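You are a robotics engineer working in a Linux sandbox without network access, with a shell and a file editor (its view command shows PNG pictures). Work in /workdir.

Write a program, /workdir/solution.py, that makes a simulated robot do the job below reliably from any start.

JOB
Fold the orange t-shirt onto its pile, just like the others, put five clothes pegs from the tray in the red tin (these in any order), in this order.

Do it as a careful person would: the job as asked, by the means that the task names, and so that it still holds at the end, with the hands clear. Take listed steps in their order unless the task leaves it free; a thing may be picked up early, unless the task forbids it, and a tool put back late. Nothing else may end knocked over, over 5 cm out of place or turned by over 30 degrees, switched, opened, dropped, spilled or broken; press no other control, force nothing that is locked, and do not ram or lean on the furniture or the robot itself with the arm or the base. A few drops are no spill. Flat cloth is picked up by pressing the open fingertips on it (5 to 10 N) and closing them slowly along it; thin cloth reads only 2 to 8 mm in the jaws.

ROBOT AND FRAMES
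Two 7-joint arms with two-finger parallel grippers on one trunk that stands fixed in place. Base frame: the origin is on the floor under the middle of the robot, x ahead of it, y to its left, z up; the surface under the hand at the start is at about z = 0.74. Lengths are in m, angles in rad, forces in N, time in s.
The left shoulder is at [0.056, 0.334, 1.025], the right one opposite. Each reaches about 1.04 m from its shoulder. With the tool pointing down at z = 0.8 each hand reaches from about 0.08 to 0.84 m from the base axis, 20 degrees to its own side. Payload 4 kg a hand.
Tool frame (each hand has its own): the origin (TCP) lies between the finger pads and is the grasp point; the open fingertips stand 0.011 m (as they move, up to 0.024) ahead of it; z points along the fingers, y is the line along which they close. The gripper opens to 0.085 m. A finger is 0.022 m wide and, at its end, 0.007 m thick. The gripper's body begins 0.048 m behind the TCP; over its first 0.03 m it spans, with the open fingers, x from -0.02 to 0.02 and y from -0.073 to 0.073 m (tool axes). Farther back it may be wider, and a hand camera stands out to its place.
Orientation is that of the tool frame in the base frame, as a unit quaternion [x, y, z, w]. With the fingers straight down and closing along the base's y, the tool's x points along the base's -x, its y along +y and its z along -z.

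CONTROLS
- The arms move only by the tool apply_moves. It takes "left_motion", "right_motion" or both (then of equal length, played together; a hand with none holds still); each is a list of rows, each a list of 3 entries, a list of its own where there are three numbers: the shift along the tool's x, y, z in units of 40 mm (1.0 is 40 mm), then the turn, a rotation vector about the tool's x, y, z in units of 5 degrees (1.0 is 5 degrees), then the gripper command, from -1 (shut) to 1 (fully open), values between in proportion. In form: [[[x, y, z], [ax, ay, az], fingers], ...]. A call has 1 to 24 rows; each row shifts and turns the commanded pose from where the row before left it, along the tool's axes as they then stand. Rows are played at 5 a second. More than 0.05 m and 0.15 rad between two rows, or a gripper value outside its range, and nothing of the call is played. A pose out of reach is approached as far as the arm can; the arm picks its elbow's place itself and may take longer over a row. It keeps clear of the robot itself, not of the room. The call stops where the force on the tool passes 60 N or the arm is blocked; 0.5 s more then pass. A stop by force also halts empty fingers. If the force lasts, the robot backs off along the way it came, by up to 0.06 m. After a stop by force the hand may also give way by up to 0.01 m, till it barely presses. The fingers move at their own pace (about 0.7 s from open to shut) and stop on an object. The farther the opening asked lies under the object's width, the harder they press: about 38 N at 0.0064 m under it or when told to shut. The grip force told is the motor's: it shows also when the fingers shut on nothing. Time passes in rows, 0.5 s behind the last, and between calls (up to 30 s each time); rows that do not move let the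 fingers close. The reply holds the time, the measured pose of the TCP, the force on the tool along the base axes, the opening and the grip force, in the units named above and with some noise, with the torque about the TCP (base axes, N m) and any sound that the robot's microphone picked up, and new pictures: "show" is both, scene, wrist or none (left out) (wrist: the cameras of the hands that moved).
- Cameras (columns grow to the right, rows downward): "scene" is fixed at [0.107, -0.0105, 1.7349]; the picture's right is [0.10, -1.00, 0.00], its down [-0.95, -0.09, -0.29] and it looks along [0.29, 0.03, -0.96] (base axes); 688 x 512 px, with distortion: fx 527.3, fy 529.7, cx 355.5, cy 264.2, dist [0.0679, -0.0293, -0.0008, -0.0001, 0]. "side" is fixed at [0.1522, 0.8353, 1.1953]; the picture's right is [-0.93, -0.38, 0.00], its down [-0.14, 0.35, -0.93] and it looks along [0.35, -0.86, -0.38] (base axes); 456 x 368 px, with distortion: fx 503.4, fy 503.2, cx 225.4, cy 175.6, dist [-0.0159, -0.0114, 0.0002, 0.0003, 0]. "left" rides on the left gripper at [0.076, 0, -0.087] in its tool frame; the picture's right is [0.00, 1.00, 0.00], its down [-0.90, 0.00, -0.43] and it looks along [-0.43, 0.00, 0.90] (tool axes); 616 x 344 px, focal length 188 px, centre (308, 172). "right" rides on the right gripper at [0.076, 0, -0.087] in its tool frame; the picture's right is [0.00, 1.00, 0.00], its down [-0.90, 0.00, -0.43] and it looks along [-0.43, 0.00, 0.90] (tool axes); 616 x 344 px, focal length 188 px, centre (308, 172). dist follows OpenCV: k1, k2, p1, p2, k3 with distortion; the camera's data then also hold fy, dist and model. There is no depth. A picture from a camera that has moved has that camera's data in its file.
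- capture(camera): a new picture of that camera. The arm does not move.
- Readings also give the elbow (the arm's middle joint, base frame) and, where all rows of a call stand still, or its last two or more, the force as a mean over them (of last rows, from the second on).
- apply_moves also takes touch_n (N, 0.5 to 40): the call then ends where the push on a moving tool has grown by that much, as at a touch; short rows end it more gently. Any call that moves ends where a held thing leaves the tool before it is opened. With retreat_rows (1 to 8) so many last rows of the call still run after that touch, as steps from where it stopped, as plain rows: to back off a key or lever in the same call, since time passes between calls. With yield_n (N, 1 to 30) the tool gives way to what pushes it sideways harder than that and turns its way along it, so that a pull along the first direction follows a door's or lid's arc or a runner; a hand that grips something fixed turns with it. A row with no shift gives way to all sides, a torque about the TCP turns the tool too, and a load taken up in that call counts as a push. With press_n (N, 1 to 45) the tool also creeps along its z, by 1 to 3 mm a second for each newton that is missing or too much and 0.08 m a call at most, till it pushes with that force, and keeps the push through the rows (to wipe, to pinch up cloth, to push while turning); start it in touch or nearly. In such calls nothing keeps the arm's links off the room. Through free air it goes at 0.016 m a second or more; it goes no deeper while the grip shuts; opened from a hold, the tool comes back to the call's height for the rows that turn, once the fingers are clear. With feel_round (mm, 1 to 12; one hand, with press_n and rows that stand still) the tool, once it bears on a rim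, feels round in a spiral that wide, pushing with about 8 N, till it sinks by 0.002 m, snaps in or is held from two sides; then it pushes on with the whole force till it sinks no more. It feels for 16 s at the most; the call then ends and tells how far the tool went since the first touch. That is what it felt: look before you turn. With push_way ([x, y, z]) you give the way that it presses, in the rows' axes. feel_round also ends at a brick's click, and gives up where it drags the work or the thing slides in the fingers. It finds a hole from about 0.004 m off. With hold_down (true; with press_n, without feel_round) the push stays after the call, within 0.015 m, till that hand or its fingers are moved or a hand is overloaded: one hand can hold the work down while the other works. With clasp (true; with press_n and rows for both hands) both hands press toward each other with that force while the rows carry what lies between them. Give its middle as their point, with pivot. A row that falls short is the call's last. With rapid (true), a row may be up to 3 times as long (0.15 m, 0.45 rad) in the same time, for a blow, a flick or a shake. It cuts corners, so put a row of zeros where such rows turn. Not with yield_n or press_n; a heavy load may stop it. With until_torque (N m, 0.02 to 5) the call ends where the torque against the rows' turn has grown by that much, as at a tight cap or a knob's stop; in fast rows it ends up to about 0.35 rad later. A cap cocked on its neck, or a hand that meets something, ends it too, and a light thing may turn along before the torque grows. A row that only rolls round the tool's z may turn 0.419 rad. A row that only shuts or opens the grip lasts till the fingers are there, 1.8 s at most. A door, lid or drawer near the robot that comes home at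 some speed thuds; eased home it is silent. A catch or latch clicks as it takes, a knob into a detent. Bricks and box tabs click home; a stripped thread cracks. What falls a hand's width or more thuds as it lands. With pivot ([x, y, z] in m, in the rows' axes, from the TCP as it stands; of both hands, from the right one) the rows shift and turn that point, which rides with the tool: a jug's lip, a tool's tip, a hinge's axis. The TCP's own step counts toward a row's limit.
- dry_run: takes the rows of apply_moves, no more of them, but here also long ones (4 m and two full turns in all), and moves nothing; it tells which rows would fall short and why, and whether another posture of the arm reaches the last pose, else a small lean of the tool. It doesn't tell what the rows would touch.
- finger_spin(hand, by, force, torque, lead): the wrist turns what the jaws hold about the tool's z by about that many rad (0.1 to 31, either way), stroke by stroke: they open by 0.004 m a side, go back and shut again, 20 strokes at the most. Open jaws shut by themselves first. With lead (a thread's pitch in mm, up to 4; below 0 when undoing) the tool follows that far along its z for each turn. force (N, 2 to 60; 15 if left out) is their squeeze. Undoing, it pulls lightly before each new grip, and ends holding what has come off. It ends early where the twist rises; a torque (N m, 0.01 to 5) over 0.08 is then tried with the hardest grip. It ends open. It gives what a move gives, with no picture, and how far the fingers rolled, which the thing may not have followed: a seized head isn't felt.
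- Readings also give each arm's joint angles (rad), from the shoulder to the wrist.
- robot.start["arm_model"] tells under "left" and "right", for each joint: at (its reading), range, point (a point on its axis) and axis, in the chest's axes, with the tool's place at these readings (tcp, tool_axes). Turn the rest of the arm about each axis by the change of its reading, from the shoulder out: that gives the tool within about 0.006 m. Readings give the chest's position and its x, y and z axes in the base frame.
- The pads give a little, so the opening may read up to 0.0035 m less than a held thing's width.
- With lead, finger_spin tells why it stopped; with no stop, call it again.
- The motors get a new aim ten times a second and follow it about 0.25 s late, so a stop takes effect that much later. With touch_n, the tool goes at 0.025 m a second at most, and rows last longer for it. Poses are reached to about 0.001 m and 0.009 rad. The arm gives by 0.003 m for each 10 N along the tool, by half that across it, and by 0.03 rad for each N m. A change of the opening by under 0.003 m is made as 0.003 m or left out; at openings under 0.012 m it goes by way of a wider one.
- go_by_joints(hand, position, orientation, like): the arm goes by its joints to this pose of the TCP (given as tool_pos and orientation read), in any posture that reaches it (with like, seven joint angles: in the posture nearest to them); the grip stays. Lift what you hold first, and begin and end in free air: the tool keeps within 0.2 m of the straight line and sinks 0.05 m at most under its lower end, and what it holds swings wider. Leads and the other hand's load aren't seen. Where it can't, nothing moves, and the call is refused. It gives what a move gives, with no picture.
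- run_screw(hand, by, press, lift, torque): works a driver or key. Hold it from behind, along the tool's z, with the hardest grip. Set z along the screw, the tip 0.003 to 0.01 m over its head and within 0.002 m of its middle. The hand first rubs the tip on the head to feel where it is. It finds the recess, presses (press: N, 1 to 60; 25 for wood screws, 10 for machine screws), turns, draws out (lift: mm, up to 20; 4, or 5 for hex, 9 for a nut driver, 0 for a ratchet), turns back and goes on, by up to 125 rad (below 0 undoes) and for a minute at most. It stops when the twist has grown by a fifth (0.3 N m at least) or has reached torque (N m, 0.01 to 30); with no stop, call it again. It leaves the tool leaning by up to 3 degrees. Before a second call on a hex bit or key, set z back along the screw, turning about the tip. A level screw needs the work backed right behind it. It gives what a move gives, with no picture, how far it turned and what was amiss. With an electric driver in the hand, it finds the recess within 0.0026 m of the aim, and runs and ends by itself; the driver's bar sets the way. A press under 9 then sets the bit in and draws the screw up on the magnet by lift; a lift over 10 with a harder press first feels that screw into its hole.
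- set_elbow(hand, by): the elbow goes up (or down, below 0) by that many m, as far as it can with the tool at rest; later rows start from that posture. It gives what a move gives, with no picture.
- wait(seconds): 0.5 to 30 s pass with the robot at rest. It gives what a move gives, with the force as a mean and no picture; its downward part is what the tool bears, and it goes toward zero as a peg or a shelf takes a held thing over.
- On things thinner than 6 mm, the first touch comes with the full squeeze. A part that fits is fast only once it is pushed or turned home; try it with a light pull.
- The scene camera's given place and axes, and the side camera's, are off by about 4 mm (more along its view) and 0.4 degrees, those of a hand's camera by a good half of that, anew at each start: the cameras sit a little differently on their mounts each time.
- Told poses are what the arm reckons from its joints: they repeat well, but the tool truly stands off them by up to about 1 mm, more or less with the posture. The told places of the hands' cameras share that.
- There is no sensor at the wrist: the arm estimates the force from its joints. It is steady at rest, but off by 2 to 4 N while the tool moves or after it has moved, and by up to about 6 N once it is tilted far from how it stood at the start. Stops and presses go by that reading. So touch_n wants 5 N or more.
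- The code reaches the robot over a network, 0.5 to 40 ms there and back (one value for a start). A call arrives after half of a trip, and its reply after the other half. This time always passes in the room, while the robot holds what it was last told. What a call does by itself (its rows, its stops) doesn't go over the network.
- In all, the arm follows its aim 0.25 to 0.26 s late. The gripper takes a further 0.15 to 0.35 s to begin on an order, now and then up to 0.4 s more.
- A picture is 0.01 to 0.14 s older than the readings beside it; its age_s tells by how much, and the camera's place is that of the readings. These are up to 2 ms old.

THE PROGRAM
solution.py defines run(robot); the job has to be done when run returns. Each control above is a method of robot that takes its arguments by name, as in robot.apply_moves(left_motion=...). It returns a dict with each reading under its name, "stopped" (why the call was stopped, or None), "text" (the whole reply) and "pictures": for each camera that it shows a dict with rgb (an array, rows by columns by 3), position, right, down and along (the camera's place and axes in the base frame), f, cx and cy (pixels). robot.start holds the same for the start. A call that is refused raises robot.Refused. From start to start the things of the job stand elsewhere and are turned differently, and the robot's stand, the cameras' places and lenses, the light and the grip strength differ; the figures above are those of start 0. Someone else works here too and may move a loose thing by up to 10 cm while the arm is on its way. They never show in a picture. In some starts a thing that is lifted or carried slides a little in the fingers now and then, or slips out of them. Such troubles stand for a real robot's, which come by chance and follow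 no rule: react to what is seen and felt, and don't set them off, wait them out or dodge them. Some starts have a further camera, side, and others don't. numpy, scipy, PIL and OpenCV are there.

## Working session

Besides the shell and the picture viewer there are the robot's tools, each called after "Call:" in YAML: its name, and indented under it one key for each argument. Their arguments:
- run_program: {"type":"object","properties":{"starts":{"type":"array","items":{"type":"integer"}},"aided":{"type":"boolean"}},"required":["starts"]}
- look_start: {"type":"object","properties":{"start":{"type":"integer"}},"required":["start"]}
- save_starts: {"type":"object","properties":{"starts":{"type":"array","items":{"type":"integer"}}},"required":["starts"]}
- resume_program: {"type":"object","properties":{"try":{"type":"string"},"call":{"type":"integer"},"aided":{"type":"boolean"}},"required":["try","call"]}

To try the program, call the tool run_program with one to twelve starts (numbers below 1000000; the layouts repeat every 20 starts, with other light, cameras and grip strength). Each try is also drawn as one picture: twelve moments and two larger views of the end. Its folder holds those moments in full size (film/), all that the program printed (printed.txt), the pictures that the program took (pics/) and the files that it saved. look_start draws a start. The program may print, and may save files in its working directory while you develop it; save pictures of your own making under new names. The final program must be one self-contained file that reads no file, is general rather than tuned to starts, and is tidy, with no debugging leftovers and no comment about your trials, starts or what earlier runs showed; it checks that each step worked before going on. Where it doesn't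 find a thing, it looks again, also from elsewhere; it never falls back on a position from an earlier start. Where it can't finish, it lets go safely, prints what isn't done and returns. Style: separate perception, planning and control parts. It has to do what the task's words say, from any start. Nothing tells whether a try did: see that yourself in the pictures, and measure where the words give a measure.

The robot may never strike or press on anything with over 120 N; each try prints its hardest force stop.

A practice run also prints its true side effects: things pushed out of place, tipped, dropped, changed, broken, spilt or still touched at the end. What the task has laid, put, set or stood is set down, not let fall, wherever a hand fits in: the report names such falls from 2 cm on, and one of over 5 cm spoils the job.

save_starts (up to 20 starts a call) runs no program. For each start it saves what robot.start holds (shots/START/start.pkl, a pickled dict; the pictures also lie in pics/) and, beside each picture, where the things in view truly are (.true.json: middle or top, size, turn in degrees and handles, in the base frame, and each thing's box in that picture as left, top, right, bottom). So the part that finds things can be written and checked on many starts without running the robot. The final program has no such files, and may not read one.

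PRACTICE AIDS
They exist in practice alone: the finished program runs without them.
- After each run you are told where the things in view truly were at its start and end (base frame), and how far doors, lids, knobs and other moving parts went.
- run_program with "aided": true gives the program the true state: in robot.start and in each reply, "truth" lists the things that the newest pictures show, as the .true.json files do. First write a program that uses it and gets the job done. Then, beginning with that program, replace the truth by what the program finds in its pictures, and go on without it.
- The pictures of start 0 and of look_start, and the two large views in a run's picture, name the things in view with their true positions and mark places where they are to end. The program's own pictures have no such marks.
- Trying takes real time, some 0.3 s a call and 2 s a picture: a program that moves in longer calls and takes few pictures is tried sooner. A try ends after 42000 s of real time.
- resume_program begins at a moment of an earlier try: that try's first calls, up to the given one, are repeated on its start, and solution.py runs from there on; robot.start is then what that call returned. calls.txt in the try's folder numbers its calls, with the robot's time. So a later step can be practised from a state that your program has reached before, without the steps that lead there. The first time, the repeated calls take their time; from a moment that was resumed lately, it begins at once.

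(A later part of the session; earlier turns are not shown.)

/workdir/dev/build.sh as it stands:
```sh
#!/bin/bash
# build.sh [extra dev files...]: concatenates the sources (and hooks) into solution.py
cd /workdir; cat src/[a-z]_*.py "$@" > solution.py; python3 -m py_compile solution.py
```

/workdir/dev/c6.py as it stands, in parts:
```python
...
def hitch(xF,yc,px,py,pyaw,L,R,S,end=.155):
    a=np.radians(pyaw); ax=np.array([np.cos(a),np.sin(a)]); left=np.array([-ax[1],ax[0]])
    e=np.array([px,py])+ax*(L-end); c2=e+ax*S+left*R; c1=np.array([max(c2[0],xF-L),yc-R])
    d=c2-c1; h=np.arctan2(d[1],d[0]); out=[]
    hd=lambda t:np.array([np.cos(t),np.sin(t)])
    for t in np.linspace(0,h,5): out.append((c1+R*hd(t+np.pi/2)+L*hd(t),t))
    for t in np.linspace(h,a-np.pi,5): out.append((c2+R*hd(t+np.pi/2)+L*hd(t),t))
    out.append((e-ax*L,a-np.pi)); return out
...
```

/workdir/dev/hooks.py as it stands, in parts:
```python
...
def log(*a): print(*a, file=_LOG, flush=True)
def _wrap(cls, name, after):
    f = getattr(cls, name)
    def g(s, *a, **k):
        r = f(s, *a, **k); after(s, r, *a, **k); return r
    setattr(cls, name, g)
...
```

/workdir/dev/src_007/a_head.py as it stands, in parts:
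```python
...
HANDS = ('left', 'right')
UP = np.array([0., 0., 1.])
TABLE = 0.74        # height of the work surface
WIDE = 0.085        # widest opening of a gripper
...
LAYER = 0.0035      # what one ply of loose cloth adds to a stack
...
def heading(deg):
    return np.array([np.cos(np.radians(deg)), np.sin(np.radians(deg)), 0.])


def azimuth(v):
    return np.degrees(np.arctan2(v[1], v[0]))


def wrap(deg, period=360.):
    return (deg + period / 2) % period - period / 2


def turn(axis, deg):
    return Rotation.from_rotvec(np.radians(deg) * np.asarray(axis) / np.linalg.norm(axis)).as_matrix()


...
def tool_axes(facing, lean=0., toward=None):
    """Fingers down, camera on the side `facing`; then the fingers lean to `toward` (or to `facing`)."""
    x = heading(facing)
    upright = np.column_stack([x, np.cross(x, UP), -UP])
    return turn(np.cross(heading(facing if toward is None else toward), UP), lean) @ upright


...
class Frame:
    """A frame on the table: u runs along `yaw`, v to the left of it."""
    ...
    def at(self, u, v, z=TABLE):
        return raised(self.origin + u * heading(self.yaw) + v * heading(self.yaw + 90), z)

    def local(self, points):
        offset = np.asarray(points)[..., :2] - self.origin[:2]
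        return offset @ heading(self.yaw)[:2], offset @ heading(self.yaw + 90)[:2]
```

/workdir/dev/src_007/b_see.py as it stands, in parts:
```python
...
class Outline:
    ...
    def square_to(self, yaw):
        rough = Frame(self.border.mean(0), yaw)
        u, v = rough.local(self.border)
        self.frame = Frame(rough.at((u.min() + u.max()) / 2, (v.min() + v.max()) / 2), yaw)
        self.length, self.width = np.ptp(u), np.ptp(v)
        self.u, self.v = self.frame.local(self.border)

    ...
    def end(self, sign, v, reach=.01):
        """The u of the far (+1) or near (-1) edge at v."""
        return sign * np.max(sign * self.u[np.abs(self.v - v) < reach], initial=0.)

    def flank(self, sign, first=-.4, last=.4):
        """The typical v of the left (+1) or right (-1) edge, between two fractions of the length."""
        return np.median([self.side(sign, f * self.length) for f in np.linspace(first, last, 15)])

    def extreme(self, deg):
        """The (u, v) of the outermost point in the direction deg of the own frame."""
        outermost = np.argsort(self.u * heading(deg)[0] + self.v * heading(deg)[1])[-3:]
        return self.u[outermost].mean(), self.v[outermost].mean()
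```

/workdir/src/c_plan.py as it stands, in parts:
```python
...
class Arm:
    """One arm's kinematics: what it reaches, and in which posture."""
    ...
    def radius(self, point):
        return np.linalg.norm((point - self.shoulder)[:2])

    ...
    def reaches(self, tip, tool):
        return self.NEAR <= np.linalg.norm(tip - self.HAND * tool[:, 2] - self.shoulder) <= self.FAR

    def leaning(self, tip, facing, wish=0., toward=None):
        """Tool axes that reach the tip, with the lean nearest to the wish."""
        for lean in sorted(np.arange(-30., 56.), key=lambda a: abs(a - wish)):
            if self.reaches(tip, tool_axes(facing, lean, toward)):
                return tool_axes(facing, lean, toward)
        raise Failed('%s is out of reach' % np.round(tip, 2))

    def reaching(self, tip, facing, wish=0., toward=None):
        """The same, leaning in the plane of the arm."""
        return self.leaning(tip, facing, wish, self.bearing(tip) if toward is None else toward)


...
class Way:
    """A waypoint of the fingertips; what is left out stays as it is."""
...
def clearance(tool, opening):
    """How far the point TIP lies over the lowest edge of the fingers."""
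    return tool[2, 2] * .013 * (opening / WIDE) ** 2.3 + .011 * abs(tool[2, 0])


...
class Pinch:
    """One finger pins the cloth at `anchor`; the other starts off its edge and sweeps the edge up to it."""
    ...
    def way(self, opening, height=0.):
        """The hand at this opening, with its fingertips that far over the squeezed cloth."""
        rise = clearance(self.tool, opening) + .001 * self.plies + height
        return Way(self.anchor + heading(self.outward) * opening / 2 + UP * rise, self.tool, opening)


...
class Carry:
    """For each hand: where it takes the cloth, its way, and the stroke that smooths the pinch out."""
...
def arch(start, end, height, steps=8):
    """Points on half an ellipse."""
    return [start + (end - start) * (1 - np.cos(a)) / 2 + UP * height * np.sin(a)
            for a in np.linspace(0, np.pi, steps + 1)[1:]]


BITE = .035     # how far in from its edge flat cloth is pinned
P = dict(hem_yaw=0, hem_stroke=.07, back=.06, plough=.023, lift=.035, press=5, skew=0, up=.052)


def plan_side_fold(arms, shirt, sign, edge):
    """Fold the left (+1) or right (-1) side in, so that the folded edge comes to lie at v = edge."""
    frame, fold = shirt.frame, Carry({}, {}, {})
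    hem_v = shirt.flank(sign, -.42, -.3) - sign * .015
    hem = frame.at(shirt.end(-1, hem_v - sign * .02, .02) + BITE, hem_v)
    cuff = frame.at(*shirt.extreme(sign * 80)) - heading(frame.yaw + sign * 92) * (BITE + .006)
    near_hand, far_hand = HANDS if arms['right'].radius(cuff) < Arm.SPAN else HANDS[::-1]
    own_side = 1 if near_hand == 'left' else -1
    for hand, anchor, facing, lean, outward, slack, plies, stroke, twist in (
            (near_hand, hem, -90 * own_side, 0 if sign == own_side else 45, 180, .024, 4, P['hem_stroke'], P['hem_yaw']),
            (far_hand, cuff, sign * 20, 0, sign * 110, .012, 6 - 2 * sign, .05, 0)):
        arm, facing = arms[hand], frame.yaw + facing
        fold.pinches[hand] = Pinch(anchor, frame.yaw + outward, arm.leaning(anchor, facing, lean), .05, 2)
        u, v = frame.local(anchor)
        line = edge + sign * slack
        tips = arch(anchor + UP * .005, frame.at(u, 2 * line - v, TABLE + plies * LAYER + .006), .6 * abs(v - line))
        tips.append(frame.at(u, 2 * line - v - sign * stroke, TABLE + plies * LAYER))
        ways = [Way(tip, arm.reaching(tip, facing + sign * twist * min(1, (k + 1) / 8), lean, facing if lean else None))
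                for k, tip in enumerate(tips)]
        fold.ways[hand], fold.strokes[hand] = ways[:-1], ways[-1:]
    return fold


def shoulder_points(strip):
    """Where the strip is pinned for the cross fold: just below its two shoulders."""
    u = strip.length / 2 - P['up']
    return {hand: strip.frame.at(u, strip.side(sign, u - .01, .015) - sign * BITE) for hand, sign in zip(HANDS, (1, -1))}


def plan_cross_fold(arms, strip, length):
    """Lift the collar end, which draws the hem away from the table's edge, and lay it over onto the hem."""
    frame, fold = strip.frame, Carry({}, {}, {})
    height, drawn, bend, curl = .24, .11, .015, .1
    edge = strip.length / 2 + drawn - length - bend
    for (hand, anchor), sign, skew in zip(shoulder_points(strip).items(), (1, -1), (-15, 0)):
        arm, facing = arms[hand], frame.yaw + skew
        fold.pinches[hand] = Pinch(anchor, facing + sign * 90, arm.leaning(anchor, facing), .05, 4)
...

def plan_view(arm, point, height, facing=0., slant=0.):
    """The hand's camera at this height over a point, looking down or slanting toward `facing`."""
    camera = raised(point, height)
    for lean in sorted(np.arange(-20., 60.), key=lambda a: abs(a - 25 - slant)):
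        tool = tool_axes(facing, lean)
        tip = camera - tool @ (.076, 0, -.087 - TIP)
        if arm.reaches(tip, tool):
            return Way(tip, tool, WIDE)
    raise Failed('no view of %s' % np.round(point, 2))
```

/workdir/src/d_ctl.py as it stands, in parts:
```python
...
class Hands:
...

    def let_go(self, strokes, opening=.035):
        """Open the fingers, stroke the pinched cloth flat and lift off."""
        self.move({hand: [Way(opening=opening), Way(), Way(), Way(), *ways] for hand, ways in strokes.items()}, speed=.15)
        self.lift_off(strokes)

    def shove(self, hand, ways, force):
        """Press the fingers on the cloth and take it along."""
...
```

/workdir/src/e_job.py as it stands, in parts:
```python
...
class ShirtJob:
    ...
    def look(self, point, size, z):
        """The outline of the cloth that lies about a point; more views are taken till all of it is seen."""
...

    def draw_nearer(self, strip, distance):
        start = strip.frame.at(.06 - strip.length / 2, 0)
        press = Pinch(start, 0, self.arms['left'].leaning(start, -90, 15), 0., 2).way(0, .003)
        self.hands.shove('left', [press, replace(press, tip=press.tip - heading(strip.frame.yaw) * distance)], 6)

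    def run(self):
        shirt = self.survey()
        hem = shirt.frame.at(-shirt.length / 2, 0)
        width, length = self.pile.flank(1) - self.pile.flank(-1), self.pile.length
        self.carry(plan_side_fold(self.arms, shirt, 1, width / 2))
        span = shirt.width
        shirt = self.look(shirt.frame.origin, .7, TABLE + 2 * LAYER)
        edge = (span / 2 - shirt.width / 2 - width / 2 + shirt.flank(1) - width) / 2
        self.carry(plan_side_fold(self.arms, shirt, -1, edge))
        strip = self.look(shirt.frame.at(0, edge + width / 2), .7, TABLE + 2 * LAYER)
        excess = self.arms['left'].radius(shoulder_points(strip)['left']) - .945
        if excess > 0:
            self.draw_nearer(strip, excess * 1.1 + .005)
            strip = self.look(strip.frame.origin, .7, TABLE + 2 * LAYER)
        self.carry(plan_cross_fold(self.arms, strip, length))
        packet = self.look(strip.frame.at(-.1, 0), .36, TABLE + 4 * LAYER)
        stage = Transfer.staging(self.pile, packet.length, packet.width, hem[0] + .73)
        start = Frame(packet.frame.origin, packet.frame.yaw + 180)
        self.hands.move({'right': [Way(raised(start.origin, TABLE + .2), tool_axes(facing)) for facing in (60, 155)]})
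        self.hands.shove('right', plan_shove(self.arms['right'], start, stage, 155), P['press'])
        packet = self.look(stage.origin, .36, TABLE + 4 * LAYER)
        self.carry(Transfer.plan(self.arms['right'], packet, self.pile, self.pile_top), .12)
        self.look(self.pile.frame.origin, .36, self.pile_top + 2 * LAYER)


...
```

View /tmp/a.jpg

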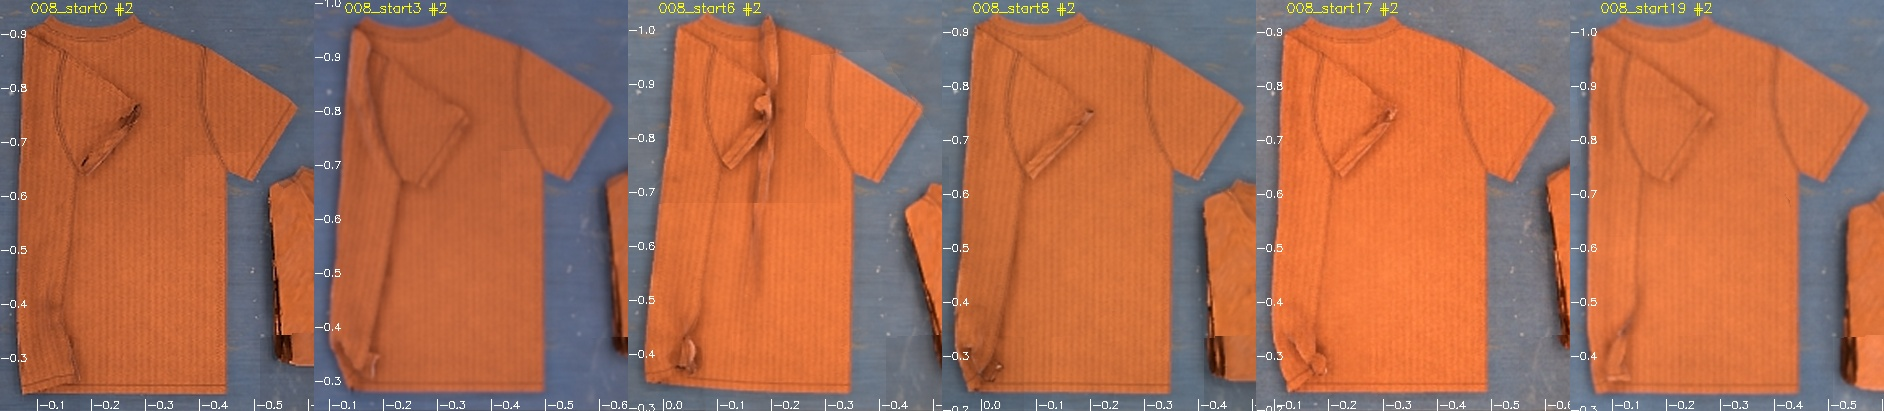

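```bash
cd /workdir && mkdir -p dev/src_008 && cp src/*.py dev/src_008/ && python3 - <<'EOF'
import re
s=open('src/c_plan.py').read()
s=s.replace('''    return tool[2, 2] * .013 * (opening / WIDE) ** 2.3 + .011 * abs(tool[2, 0])
''','''    return tool[2, 2] * .013 * (opening / WIDE) ** 2.3 + .011 * abs(tool[2, 0]) + (opening / 2 + .007) * abs(tool[2, 1])


def skimming(tip, tool, opening):
    """The waypoint at which the lowest edge of the fingers is as high as `tip`."""
    return Way(tip + UP * clearance(tool, opening), tool)
''')
a=s.index('BITE = .035'); b=s.index('def plan_view')
new='''BITE = .035     # how far in from its edge flat cloth is pinned
AJAR = .035     # the opening at which cloth is let go
P = dict(hem_stroke=.06, arch=.07, yaw=90, tilt=20, stroke=.05, tight=.12, lift=0, lean=35)


def plan_side_fold(arms, shirt, sign, edge):
    """Fold the left (+1) or right (-1) side in, so that the folded edge comes to lie at v = edge."""
    frame, fold = shirt.frame, Carry({}, {}, {})
    hem_v = shirt.flank(sign, -.42, -.3) - sign * .015
    hem = frame.at(shirt.end(-1, hem_v - sign * .02, .02) + BITE, hem_v)
    cuff = frame.at(*shirt.extreme(sign * 80)) - heading(frame.yaw + sign * 92) * (BITE + .006)
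    near_hand, far_hand = HANDS if arms['right'].radius(cuff) < Arm.SPAN else HANDS[::-1]
    own_side = 1 if near_hand == 'left' else -1
    for hand, anchor, facing, lean, outward, slack, plies, stroke in (
            (near_hand, hem, -90 * own_side, 0 if sign == own_side else 45, 180, .024, 3.5, P['hem_stroke']),
            (far_hand, cuff, sign * 20, 0, sign * 110, .012, 5 - 2 * sign, .05)):
        arm, facing = arms[hand], frame.yaw + facing
        fold.pinches[hand] = Pinch(anchor, frame.yaw + outward, arm.leaning(anchor, facing, lean), .05, 2)
        u, v = frame.local(anchor)
        line, height = edge + sign * slack, TABLE + plies * LAYER
        tips = arch(anchor + UP * .005, frame.at(u, 2 * line - v, height + .005), .6 * abs(v - line))
        tips.append(frame.at(u, 2 * line - v - sign * stroke, height))
        ways = [skimming(tip, arm.reaching(tip, facing, lean, facing if lean else None), AJAR) for tip in tips]
        fold.ways[hand], fold.strokes[hand] = ways[:-1], ways[-1:]
    return fold


def shoulder_points(strip):
    """Where the strip is pinned for the cross fold: just inside its two shoulder corners."""
    return {hand: strip.frame.at(*strip.extreme(sign * 50)) - heading(strip.frame.yaw + sign * 45) * (BITE + .01)
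            for hand, sign in zip(HANDS, (1, -1))}


def plan_draw_nearer(arms, strip):
    """Slide the strip toward the robot till both hands reach its shoulders; None if they do already."""
    frame, points = strip.frame, shoulder_points(strip)
    for distance in np.arange(0, .15, .005):
        if all(arms[hand].reaches(points[hand] - heading(frame.yaw) * distance, tool_axes(frame.yaw - sign * 45, 54))
               for hand, sign in zip(HANDS, (1, -1))):
            break
    if distance == 0:
        return None
    start = frame.at(.07 + distance / 2 - strip.length / 2, 0)
    press = Pinch(start, 0, arms['left'].leaning(start, -90, 15), 0., 2).way(0, .003)
    return [press, replace(press, tip=press.tip - heading(frame.yaw) * (distance + .015))]


def plan_cross_fold(arms, strip, length):
    """Roll the collar end over onto the hem; the hands turn on the way, so that the collar lands flat."""
    frame, fold, height = strip.frame, Carry({}, {}, {}), P['arch']
    for (hand, anchor), sign in zip(shoulder_points(strip).items(), (1, -1)):
        arm, facing = arms[hand], frame.yaw - sign * 45
        pinch = fold.pinches[hand] = Pinch(anchor, facing + sign * 90, arm.leaning(anchor, facing), .05, 4)
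        u, v = frame.local(anchor)
        travel = 2 * (length - (strip.length / 2 - u)) - P['lift'] * .11
        steps = [(.01, .025), (.04, .8 * height)] + [(s, height) for s in np.linspace(.08, travel - .07, 9)]
        if P['lift']:
            steps = [(0, .025), (0, .12), (0, .24)] + [(s, .24 - .17 * (s / (travel - .07)) ** 2) for s in np.linspace(.05, travel - .07, 9)]
        steps += [(travel - .025, .8 * height), (travel, 7 * LAYER)]
        ways = []
        for along, up in steps:
            tip = frame.at(u - along, v, TABLE + up)
            for share in np.linspace(min(1, along / .3), 0, 21):
                now = facing - sign * P['yaw'] * share
                tilt = turn(heading(now), sign * P['tilt'] * share)
                tools = [tilt @ tool_axes(now, lean) for lean in np.arange(P['lean'], 56.)]
                tool = next((tool for tool in tools if arm.reaches(tip, tool)), None)
                if tool is not None:
                    break
            ways.append(skimming(tip, pinch.tool if tool is None else tool, AJAR))
        fold.ways[hand] = ways
        fold.strokes[hand] = [Way(ways[-1].tip + heading(frame.yaw + sign * 150) * P['stroke'])]
    return fold


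class Tow:
    """The packet is drawn by a corner of its fold, and then follows the hand as a trailer follows a car.

    A packet's frame lies at its middle, with u toward the collar.
    """
    BITE, OPENING, INSET = .04, .062, .028
    HELD = .012         # how much of the bite stays between the jaws and the fold
    TRAIL = .26         # from the held corner to the axle, the point that never moves sideways

    def __init__(self, arm, packet):
        self.arm, self.start = arm, packet.frame
        self.hitch = np.array([self.HELD - packet.length / 2, self.INSET - packet.width / 2])
        self.axle = self.hitch * (1 - self.TRAIL / np.linalg.norm(self.hitch))
        self.skew = azimuth(self.hitch)

    @staticmethod
    def staging(pile):
        """Where the packet waits: off the pile's far left corner, half turned toward it."""
        return Frame(pile.frame.at(.29, .39), pile.frame.yaw + 42)

    def course(self, goal, radius):
        """The packet's frames on the way to the goal, along an arc and then a right turn of this radius; and the
        greater of their curvatures."""
        start, first, last = self.start.at(*self.axle), self.start.yaw + self.skew, goal.yaw + self.skew
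        centre = goal.at(*self.axle) + radius * heading(last - 90)
        joint = min(last + np.arange(0, 200, .25), key=lambda a: abs(wrap(
            azimuth(centre + radius * heading(a + 90) - start) - (first + a) / 2)))
        chord, bend = np.linalg.norm(centre + radius * heading(joint + 90) - start), np.radians(joint - first)
        run = chord / np.sinc(bend / 2 / np.pi)
        poses = [(start + run * f * np.sinc(bend * f / 2 / np.pi) * heading(first + np.degrees(bend) * f / 2), first + np.degrees(bend) * f)
                 for f in np.linspace(0, 1, 2 + int(run / .05 + abs(bend) / .2))]
        poses += [(centre + radius * heading(a + 90), a) for a in np.linspace(joint, last, 2 + int((joint - last) / 10))[1:]]
        frames = [Frame(Frame(point, a - self.skew).at(*-self.axle), a - self.skew) for point, a in poses]
        return frames, max(abs(bend) / max(run, 1e-6), 1 / radius)

    def carry(self, frames, height, landing):
        anchor = self.start.at(self.hitch[0] - self.HELD + self.BITE, self.hitch[1])
        pinch = Pinch(anchor, self.start.yaw + 180, self.arm.leaning(anchor, self.start.yaw - 90), self.OPENING, 8)
        ways = []
        for frame in frames:
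            tip = frame.at(*self.hitch, landing if frame is frames[-1] else height)
            ways.append(skimming(tip, self.arm.reaching(tip, frame.yaw - 90), 0.))
        stroke = Way(ways[-1].tip - heading(frames[-1].yaw) * .03 + UP * .006, opening=.05)
        return Carry({'right': pinch}, {'right': ways}, {'right': [stroke]})

    def turn_round(self, pile):
        return self.carry(self.course(self.staging(pile), P['tight'])[0], TABLE + .025, TABLE + .018)

    def onto(self, pile, top):
        frames, _ = min((self.course(pile.frame, radius) for radius in np.geomspace(.2, 5, 25)), key=lambda course: course[1])
        return self.carry(frames, top + .035, top + .016)


@dataclass
class Packet:
    frame: Frame
    length: float
    width: float

    @classmethod
    def measured(cls, outline, yaw, length):
        """The packet of this length whose collar points roughly to `yaw`, placed by its fold and its flanks."""
        outline.square_to(yaw + wrap(outline.frame.yaw - yaw, 90))
        left, right = outline.flank(1, -.4, .25), outline.flank(-1, -.4, .25)
        fold = np.median([outline.end(-1, v) for v in np.linspace(right + .02, left - .02, 9)])
        return cls(Frame(outline.frame.at(fold + length / 2, (left + right) / 2), outline.frame.yaw), length, left - right)


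'''
open('src/c_plan.py','w').write(s[:a]+new+s[b:])
s=open('src/d_ctl.py').read()
s=s.replace('def let_go(self, strokes, opening=.035):','def let_go(self, strokes):').replace('[Way(opening=opening), Way()','[Way(opening=AJAR), Way()')
open('src/d_ctl.py','w').write(s)
s=open('src/e_job.py').read()
a=s.index('    def draw_nearer'); b=s.index('    def run(self)')
s=s[:a]+s[b:]
s=s.replace("        hem = shirt.frame.at(-shirt.length / 2, 0)\n","")
a=s.index('        excess = '); b=s.index('        self.look(self.pile.frame.origin')
s=s[:a]+'''        slide = plan_draw_nearer(self.arms, strip)
        if slide:
            self.hands.shove('left', slide, 6)
            strip = self.look(strip.frame.origin, .7, TABLE + 2 * LAYER)
        self.carry(plan_cross_fold(self.arms, strip, length))
        outline = self.look(strip.frame.at(-.14, 0), .36, TABLE + 4 * LAYER)
        packet = Packet.measured(outline, strip.frame.yaw + 180, length)
        self.carry(Tow(self.arms['right'], packet).turn_round(self.pile), .15)
        stage = Tow.staging(self.pile)
        packet = Packet.measured(self.look(stage.origin, .4, TABLE + 4 * LAYER), stage.yaw, length)
        self.carry(Tow(self.arms['right'], packet).onto(self.pile, self.pile_top), .12)
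'''+s[b:]
open('src/e_job.py','w').write(s)
EOF
cat dev/fake.py
```

```text
"""Stand-in for the robot with the local cloth model: catches slips in the code."""
import pickle, json, glob, sys, os, numpy as np, cv2
sys.path.insert(0,'/workdir/dev')
from cloth import Cloth, sheet
from scipy.spatial.transform import Rotation as Rot
PILE={0:(.473,-.662,3),3:(.536,-.751,5),6:(.561,-.604,15),8:(.446,-.543,3),10:(.413,-.602,1),14:(.548,-.688,10),17:(.503,-.753,7),18:(.507,-.592,1),19:(.52,-.666,-1)}
SHIRT={0:(.233,-.2),3:(.283,-.25),6:(.333,-.1),8:(.233,-.1),10:(.233,-.15),14:(.333,-.2),17:(.233,-.25),18:(.333,-.15),19:(.333,-.2)}
class Fake:
    class Refused(Exception): pass
    def __init__(s,n,D=2.5e-5):
        s.start=pickle.load(open(f'/workdir/shots/{n}/start.pkl','rb')); s.st=dict(s.start); s.st['text']=''; s.st['stopped']=None
        s.start['pictures']={c:s.start['pictures'][c] for c in('left','right')}
        s.c=Cloth(D=D,xh=SHIRT[n][0],yc=SHIRT[n][1],pile=PILE[n],th=.004); s.idle=9; s.R0={}; s.off={}; s.slip=None; s.ngrab=0
    def pose(s,h): return np.array(s.st[h+'_tool_pos']),Rot.from_quat(s.st[h+'_orientation']).as_matrix()
    def apply_moves(s,**k):
        hs=[h for h in('left','right') if k.get(h+'_motion')]; n=len(k[hs[0]+'_motion']); assert n<=24; s.st['stopped']=None; c=s.c
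        for i in range(n):
            ways={}
            for h in hs:
                assert len(k[h+'_motion'])==n; d,r,g=k[h+'_motion'][i]; p,R=s.pose(h)
                assert np.linalg.norm(d)*.04<=.05 and np.radians(np.linalg.norm(r)*5)<=.15 and abs(g)<=1,(d,r,g)
                p=p+R@d*.04; R=R@Rot.from_rotvec(np.radians(5)*np.array(r)).as_matrix(); tip=p+.024*R[:,2]; w=(g+1)*.0425
                if k.get('touch_n') and tip[2]<.778: p[2]+=.778-tip[2]; s.st['stopped']='touch'
                if h in c.grips and ((w>.012 and not k.get('press_n')) or (not k.get('press_n') and s.st[h+'_width']==0)): c.drop(h); s.idle=0
                if k.get('press_n') and w>.08 and h not in c.grips:
                    d=c.X[:,:3]-tip; idx=np.nonzero((abs(abs(d@R[:,1])-.046)<.009)&(abs(d[:,:2]@R[:2,0])<.014))[0]
                    s.off[h]=c.grab(h,tip[:2],idx=idx)-tip; s.R0[h]=R; s.wd[h]=w
                if k.get('press_n') and w<.001 and h not in c.grips:
                    q=tip.copy(); shut=s.st[h+'_width']>0
                    idx=np.nonzero(np.linalg.norm(c.X[:,:2]-q[:2],axis=1)<.019)[0]
                    if len(idx): s.off[h]=c.grab(h,q[:2],idx=idx)-tip; s.R0[h]=R; s.ngrab+=1; s.off[h][2]=min(s.off[h][2],.003); s.wd=getattr(s,'wd',{}); s.wd[h]=min(.012,.0008*len(idx))*shut
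                if h in c.grips:
                    ways[h]=[(tip+s.off[h],R@s.R0[h].T)]; w=s.wd[h]
                    if w>.08: ways[h]=[(np.r_[tip[:2],c.grips[h][2][2]],Rot.from_rotvec([0,0,np.arctan2(R[1,1],R[0,1])-np.arctan2(s.R0[h][1,1],s.R0[h][0,1])]).as_matrix())]
                    if s.slip and s.slip(s,h,tip): c.drop(h); del ways[h]; w=0.; s.st['stopped']='a held thing left the tool'; s.idle=0
                s.st.update({h+'_tool_pos':p.tolist(),h+'_orientation':Rot.from_matrix(R).as_quat().tolist(),h+'_width':w})
            if ways: c.move(ways,T=.2); s.idle=0
            elif s.idle<4: c.advance(.2); s.idle+=1
            s.st['t']+=.2
            if s.st['stopped']: break
        s.st['t']+=.5
        if c.grips: c.shot(span=1.1,ctr=(.6,-.35,.8))
        return dict(s.st)
    def go_by_joints(s,hand,position,orientation,like=None):
        s.st.update({hand+'_tool_pos':position,hand+'_orientation':orientation}); return dict(s.st)
    def capture(s,camera):
        p,R=s.pose(camera); cam=dict(position=p+R@[.076,0,-.087],right=R@[0,1,0],down=R@[-.903,0,-.43],along=R@[-.43,0,.903],f=187.5,cx=308.,cy=172.)
        im=np.full((344,616,3),(90,115,150),'u1')
        def poly(P,col):
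            d=P-cam['position']; z=d@cam['along']
            if z.min()>.01: cv2.fillPoly(im,[np.round((np.c_[d@cam['right'],d@cam['down']]/z[:,None]*187.5+[307.5,171.5])*16).astype('i4')],col,8,4)
        c=s.c; b,ax,ay=c.box[5,:3],c.box[6,:3],c.box[7,:3]
        poly(np.array([b+ax*u+ay*v+[0,0,.072] for u,v in((-.175,.137),(.145,.137),(.175,.075),(.16,0),(.175,-.075),(.145,-.137),(-.175,-.137))]),(205,105,55))
        X=c.X[:,:3]
        for t in c.T[np.argsort(X[c.T][:,:,2].mean(1))]: poly(X[t],(215,110,55))
        half=np.array([(308,300),(218,300),(220,262),(240,230),(238,200),(225,200),(180,252),(130,262),(50,344),(308,344)])
        for q in (half,half*[-1,1]+[616,0]): cv2.fillPoly(im,[q.astype('i4')],(30,30,30))
        cam['rgb']=im; c.shot(span=1.1,ctr=(.6,-.35,.8),label='look')
        return dict(s.st,pictures={camera:cam})
    def wait(s,seconds): return dict(s.st)
def one(n):
    d=f'/tmp/fk/{n}'; os.makedirs(d,exist_ok=True); os.chdir(d); sys.path.insert(0,'/workdir'); import solution
    r=Fake(int(n))
    if os.environ.get('SLIP'): r.slip=eval(os.environ['SLIP'])
    try: solution.run(r)
    finally: sheet([cv2.resize(f,(200,200),interpolation=cv2.INTER_AREA) for f in r.c.frames],8,f'/tmp/fk/{n}.png')
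if __name__=='__main__':
    from multiprocessing import Pool
    with Pool(2,maxtasksperchild=1) as p: p.map(one,sys.argv[1:],1)
```

```bash
cd /workdir && cat > dev/v9.py <<'EOF'

VAR = {0: dict(arch=.07, yaw=90, tilt=20, stroke=.05, tight=.12),
       3: dict(arch=.12, yaw=90, tilt=20, stroke=.0, tight=.12),
       6: dict(arch=.07, yaw=90, tilt=0, stroke=.05, tight=.15),
       8: dict(arch=.05, yaw=60, tilt=25, stroke=.05, tight=.10),
       17: dict(arch=.09, yaw=110, tilt=20, stroke=.04, tight=.12, lean=25),
       19: dict(arch=.07, yaw=90, tilt=20, stroke=.05, tight=.12, lift=1)}
KEY = {0: 0.3552, 3: 0.2008, 6: 0.3758, 8: 0.5146, 17: 0.2521, 19: 0.2874}
_run = run
def run(robot):
    n = min(KEY, key=lambda k: abs(KEY[k] - robot.start['left_tool_pos'][1])); P.update(VAR[n]); log('variant', n, P)
    _run(robot)
_course = Tow.course
def _c(s, goal, radius):
    r = _course(s, goal, radius); s.last = r
    return r
def _tc(s, r, frames, *a): log('TOW', s.start, [(f.origin[:2].round(2).tolist(), round(f.yaw)) for f in frames[::3] + frames[-1:]])
_wrap(Tow, 'carry', _tc)
EOF
sed -i 's/D=2.5e-5/D=1.2e-5/' dev/fake.py; dev/build.sh dev/hooks.py dev/v9.py && time python3 dev/fake.py 0 3 2>&1 | tail -20; grep -E "LOOK|TOW" /tmp/fk/0/log.txt /tmp/fk/3/log.txt | cut -c1-420
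```

```text
/tmp/fk/0/log.txt:LOOK mid [ 0.472 -0.662] yaw 3.2 0.352 x 0.277 flanks 0.138 -0.137 area 0.0939 hidden 0.00
/tmp/fk/0/log.txt:LOOK mid [ 0.582 -0.2  ] yaw -0.1 0.701 x 0.752 flanks 0.249 -0.249 area 0.3685 hidden 0.00
/tmp/fk/0/log.txt:LOOK mid [ 0.58  -0.313] yaw -0.2 0.705 x 0.517 flanks 0.255 -0.137 area 0.2805 hidden 0.00
/tmp/fk/0/log.txt:LOOK mid [ 0.581 -0.199] yaw 0.2 0.699 x 0.289 flanks 0.141 -0.143 area 0.1957 hidden 0.00
/tmp/fk/0/log.txt:LOOK mid [ 0.395 -0.201] yaw -0.0 0.334 x 0.290 flanks 0.143 -0.143 area 0.0944 hidden 0.00
/tmp/fk/0/log.txt:TOW Frame(origin=array([ 0.38388352, -0.20099904,  0.74      ]), yaw=np.float64(179.98920977264314)) [([0.38, -0.2], 180), ([0.5, -0.12], 179), ([0.61, -0.04], 179), ([0.68, -0.05], 150), ([0.73, -0.09], 122), ([0.76, -0.15], 93), ([0.76, -0.22], 64), ([0.74, -0.26], 45)]
/tmp/fk/0/log.txt:LOOK mid [ 0.745 -0.283] yaw 37.0 0.352 x 0.297 flanks 0.143 -0.146 area 0.0965 hidden 0.00
/tmp/fk/0/log.txt:TOW Frame(origin=array([ 0.74596438, -0.28306633,  0.74      ]), yaw=np.float64(36.960361550449285)) [([0.75, -0.28], 37), ([0.7, -0.38], 29), ([0.64, -0.47], 21), ([0.57, -0.56], 14), ([0.48, -0.63], 6), ([0.47, -0.66], 3)]
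/tmp/fk/0/log.txt:LOOK mid [ 0.452 -0.66 ] yaw 2.6 0.382 x 0.299 flanks 0.146 -0.146 area 0.1054 hidden 0.00
/tmp/fk/3/log.txt:LOOK mid [ 0.535 -0.752] yaw 5.0 0.353 x 0.277 flanks 0.138 -0.137 area 0.0941 hidden 0.00
/tmp/fk/3/log.txt:LOOK mid [ 0.633 -0.25 ] yaw -0.1 0.698 x 0.752 flanks 0.248 -0.249 area 0.3668 hidden 0.00
/tmp/fk/3/log.txt:LOOK mid [ 0.63  -0.364] yaw -0.2 0.703 x 0.518 flanks 0.256 -0.137 area 0.2812 hidden 0.00
/tmp/fk/3/log.txt:LOOK mid [ 0.63 -0.25] yaw 0.3 0.701 x 0.287 flanks 0.142 -0.142 area 0.1948 hidden 0.00
/tmp/fk/3/log.txt:LOOK mid [ 0.606 -0.251] yaw 0.1 0.700 x 0.286 flanks 0.143 -0.143 area 0.1960 hidden 0.00
/tmp/fk/3/log.txt:LOOK mid [ 0.406 -0.256] yaw 0.4 0.354 x 0.299 flanks 0.148 -0.147 area 0.0979 hidden 0.00
/tmp/fk/3/log.txt:TOW Frame(origin=array([ 0.40587755, -0.25607132,  0.74      ]), yaw=np.float64(180.4037072111132)) [([0.41, -0.26], 180), ([0.5, -0.2], 173), ([0.6, -0.16], 166), ([0.7, -0.14], 159), ([0.76, -0.16], 131), ([0.8, -0.21], 103), ([0.81, -0.28], 75), ([0.79, -0.34], 47), ([0.79, -0.34], 47)]
/tmp/fk/3/log.txt:LOOK mid [ 0.802 -0.365] yaw 36.0 0.354 x 0.302 flanks 0.148 -0.148 area 0.0972 hidden 0.00
/tmp/fk/3/log.txt:TOW Frame(origin=array([ 0.80354673, -0.36324858,  0.74      ]), yaw=np.float64(36.022292518628845)) [([0.8, -0.36], 36), ([0.76, -0.46], 29), ([0.7, -0.56], 22), ([0.63, -0.64], 15), ([0.55, -0.72], 7), ([0.53, -0.75], 5)]
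/tmp/fk/3/log.txt:LOOK mid [ 0.516 -0.753] yaw 3.8 0.383 x 0.305 flanks 0.149 -0.151 area 0.1078 hidden 0.00
real	0m57.954s
user	1m48.101s
sys	0m1.167s
```

View /tmp/fk/0.png

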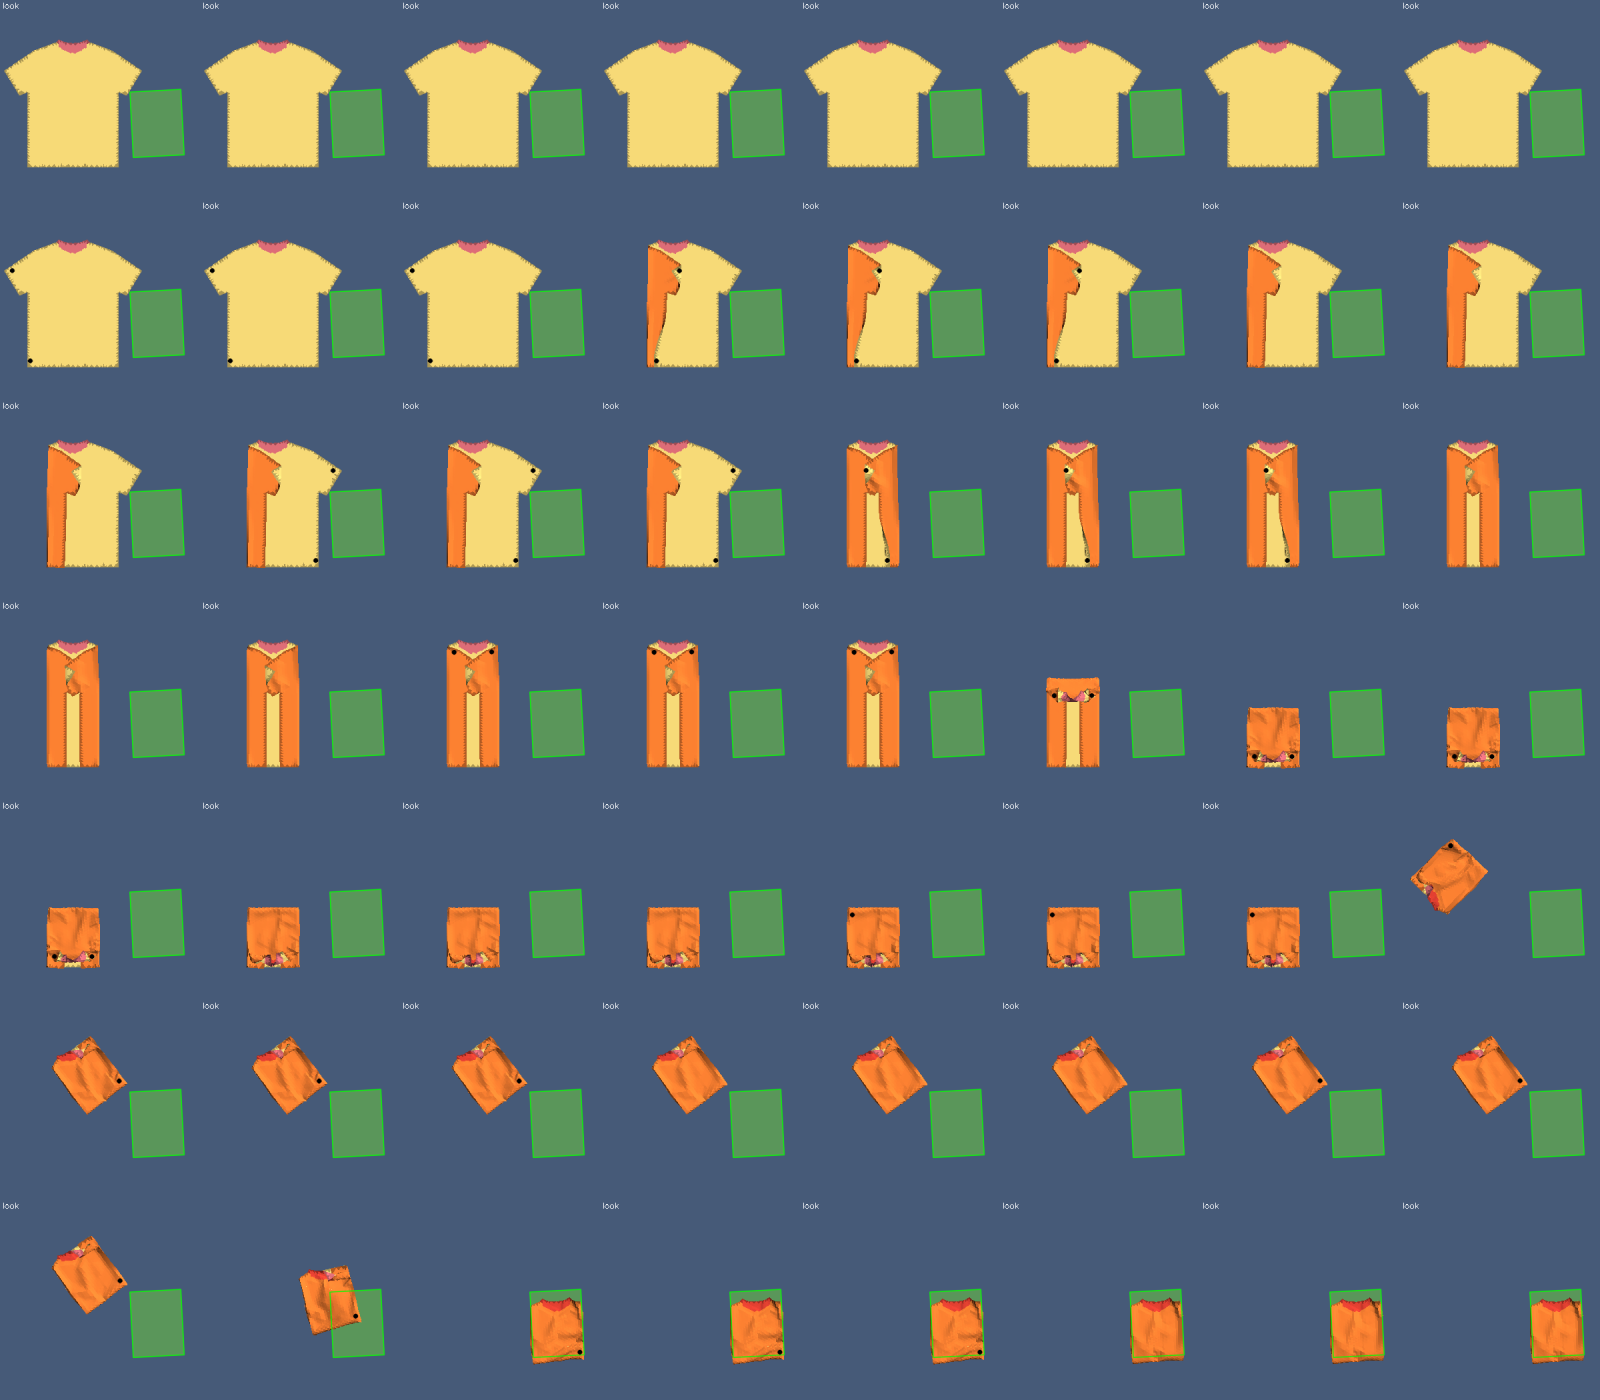

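```bash
cd /workdir && cat > dev/lay.py <<'EOF'
import json,glob,numpy as np
LAY={}
for n in range(20):
    T={}
    for f in glob.glob('/workdir/shots/%d/pics/*.true.json'%n):
        d=json.load(open(f)); d=d if isinstance(d,list) else d.get('things',d)
        for t in d:
            if 'folded' in t['name'] and t['centre'][2]<.76: continue
            T[t['name']]=t
    LAY[n]=T
if __name__=='__main__':
    for n,T in LAY.items():
        s=T['orange t-shirt']; xh=s['own_corners'][0][0]; yc=s['neck'][1]; o=[]
        for k in('tray','red tin','folded orange t-shirt'):
            if k not in T: o.append(k+' -'); continue
            t=T[k]; a=np.radians(t['yaw']); R=np.array([[np.cos(a),-np.sin(a)],[np.sin(a),np.cos(a)]])
            C=np.array([(i*t['size'][0]/2,j*t['size'][1]/2) for i in(1,-1) for j in(1,-1)])@R.T+t['centre'][:2]-[xh,yc]
            o.append('%s x %.2f..%.2f y %.2f..%.2f'%(k[:6],C[:,0].min(),C[:,0].max(),C[:,1].min(),C[:,1].max()))
        print(n,xh,yc,*o,sep=' | ')
EOF
python3 dev/lay.py
```

```text
0 | 0.233 | -0.2 | tray x 0.15..0.39 y 0.30..0.48 | red ti x -0.01..0.13 y 0.26..0.40 | folded orange t-shirt -
1 | 0.283 | -0.2 | tray x 0.19..0.41 y 0.33..0.46 | red ti x -0.01..0.16 y 0.31..0.48 | folded orange t-shirt -
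2 | 0.233 | -0.2 | tray x 0.22..0.44 y 0.34..0.46 | red ti x 0.05..0.20 y 0.36..0.51 | folded orange t-shirt -
3 | 0.283 | -0.25 | tray x 0.16..0.39 y 0.30..0.45 | red ti x -0.00..0.13 y 0.31..0.45 | folded orange t-shirt -
4 | 0.283 | -0.25 | tray x 0.14..0.38 y 0.31..0.47 | red ti x -0.02..0.13 y 0.28..0.43 | folded orange t-shirt -
5 | 0.233 | -0.2 | tray x 0.15..0.38 y 0.26..0.40 | red ti x -0.01..0.12 y 0.31..0.44 | folded orange t-shirt -
6 | 0.333 | -0.1 | tray x 0.15..0.37 y 0.26..0.38 | red ti x -0.02..0.12 y 0.26..0.41 | folded orange t-shirt -
7 | 0.283 | -0.2 | tray x 0.15..0.38 y 0.31..0.44 | red ti x -0.02..0.13 y 0.28..0.44 | folded orange t-shirt -
8 | 0.233 | -0.1 | tray x 0.18..0.41 y 0.32..0.47 | red ti x -0.02..0.13 y 0.29..0.45 | folded orange t-shirt -
9 | 0.233 | -0.2 | tray x 0.14..0.37 y 0.28..0.43 | red ti x -0.01..0.13 y 0.32..0.46 | folded orange t-shirt -
10 | 0.233 | -0.15 | tray x 0.18..0.40 y 0.31..0.44 | red ti x 0.01..0.14 y 0.27..0.41 | folded orange t-shirt -
11 | 0.233 | -0.2 | tray x 0.15..0.38 y 0.32..0.45 | red ti x -0.01..0.14 y 0.27..0.43 | folded orange t-shirt -
12 | 0.233 | -0.2 | tray x 0.17..0.40 y 0.34..0.46 | red ti x 0.03..0.16 y 0.30..0.44 | folded orange t-shirt -
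13 | 0.233 | -0.2 | tray x 0.16..0.39 y 0.29..0.43 | red ti x 0.01..0.13 y 0.26..0.40 | folded orange t-shirt -
14 | 0.333 | -0.2 | tray x 0.17..0.39 y 0.30..0.42 | red ti x 0.00..0.13 y 0.27..0.40 | folded orange t-shirt -
15 | 0.233 | -0.15 | tray x 0.18..0.40 y 0.33..0.44 | red ti x -0.01..0.15 y 0.27..0.44 | folded orange t-shirt -
16 | 0.283 | -0.25 | tray x 0.17..0.41 y 0.33..0.48 | red ti x -0.01..0.12 y 0.28..0.42 | folded orange t-shirt -
17 | 0.233 | -0.25 | tray x 0.15..0.39 y 0.30..0.46 | red ti x -0.01..0.13 y 0.28..0.43 | folded orange t-shirt -
18 | 0.333 | -0.15 | tray x 0.22..0.44 y 0.35..0.46 | red ti x 0.03..0.15 y 0.27..0.40 | folded orange t-shirt -
19 | 0.333 | -0.2 | tray x 0.18..0.41 y 0.32..0.46 | red ti x 0.03..0.16 y 0.29..0.43 | folded orange t-shirt -
```

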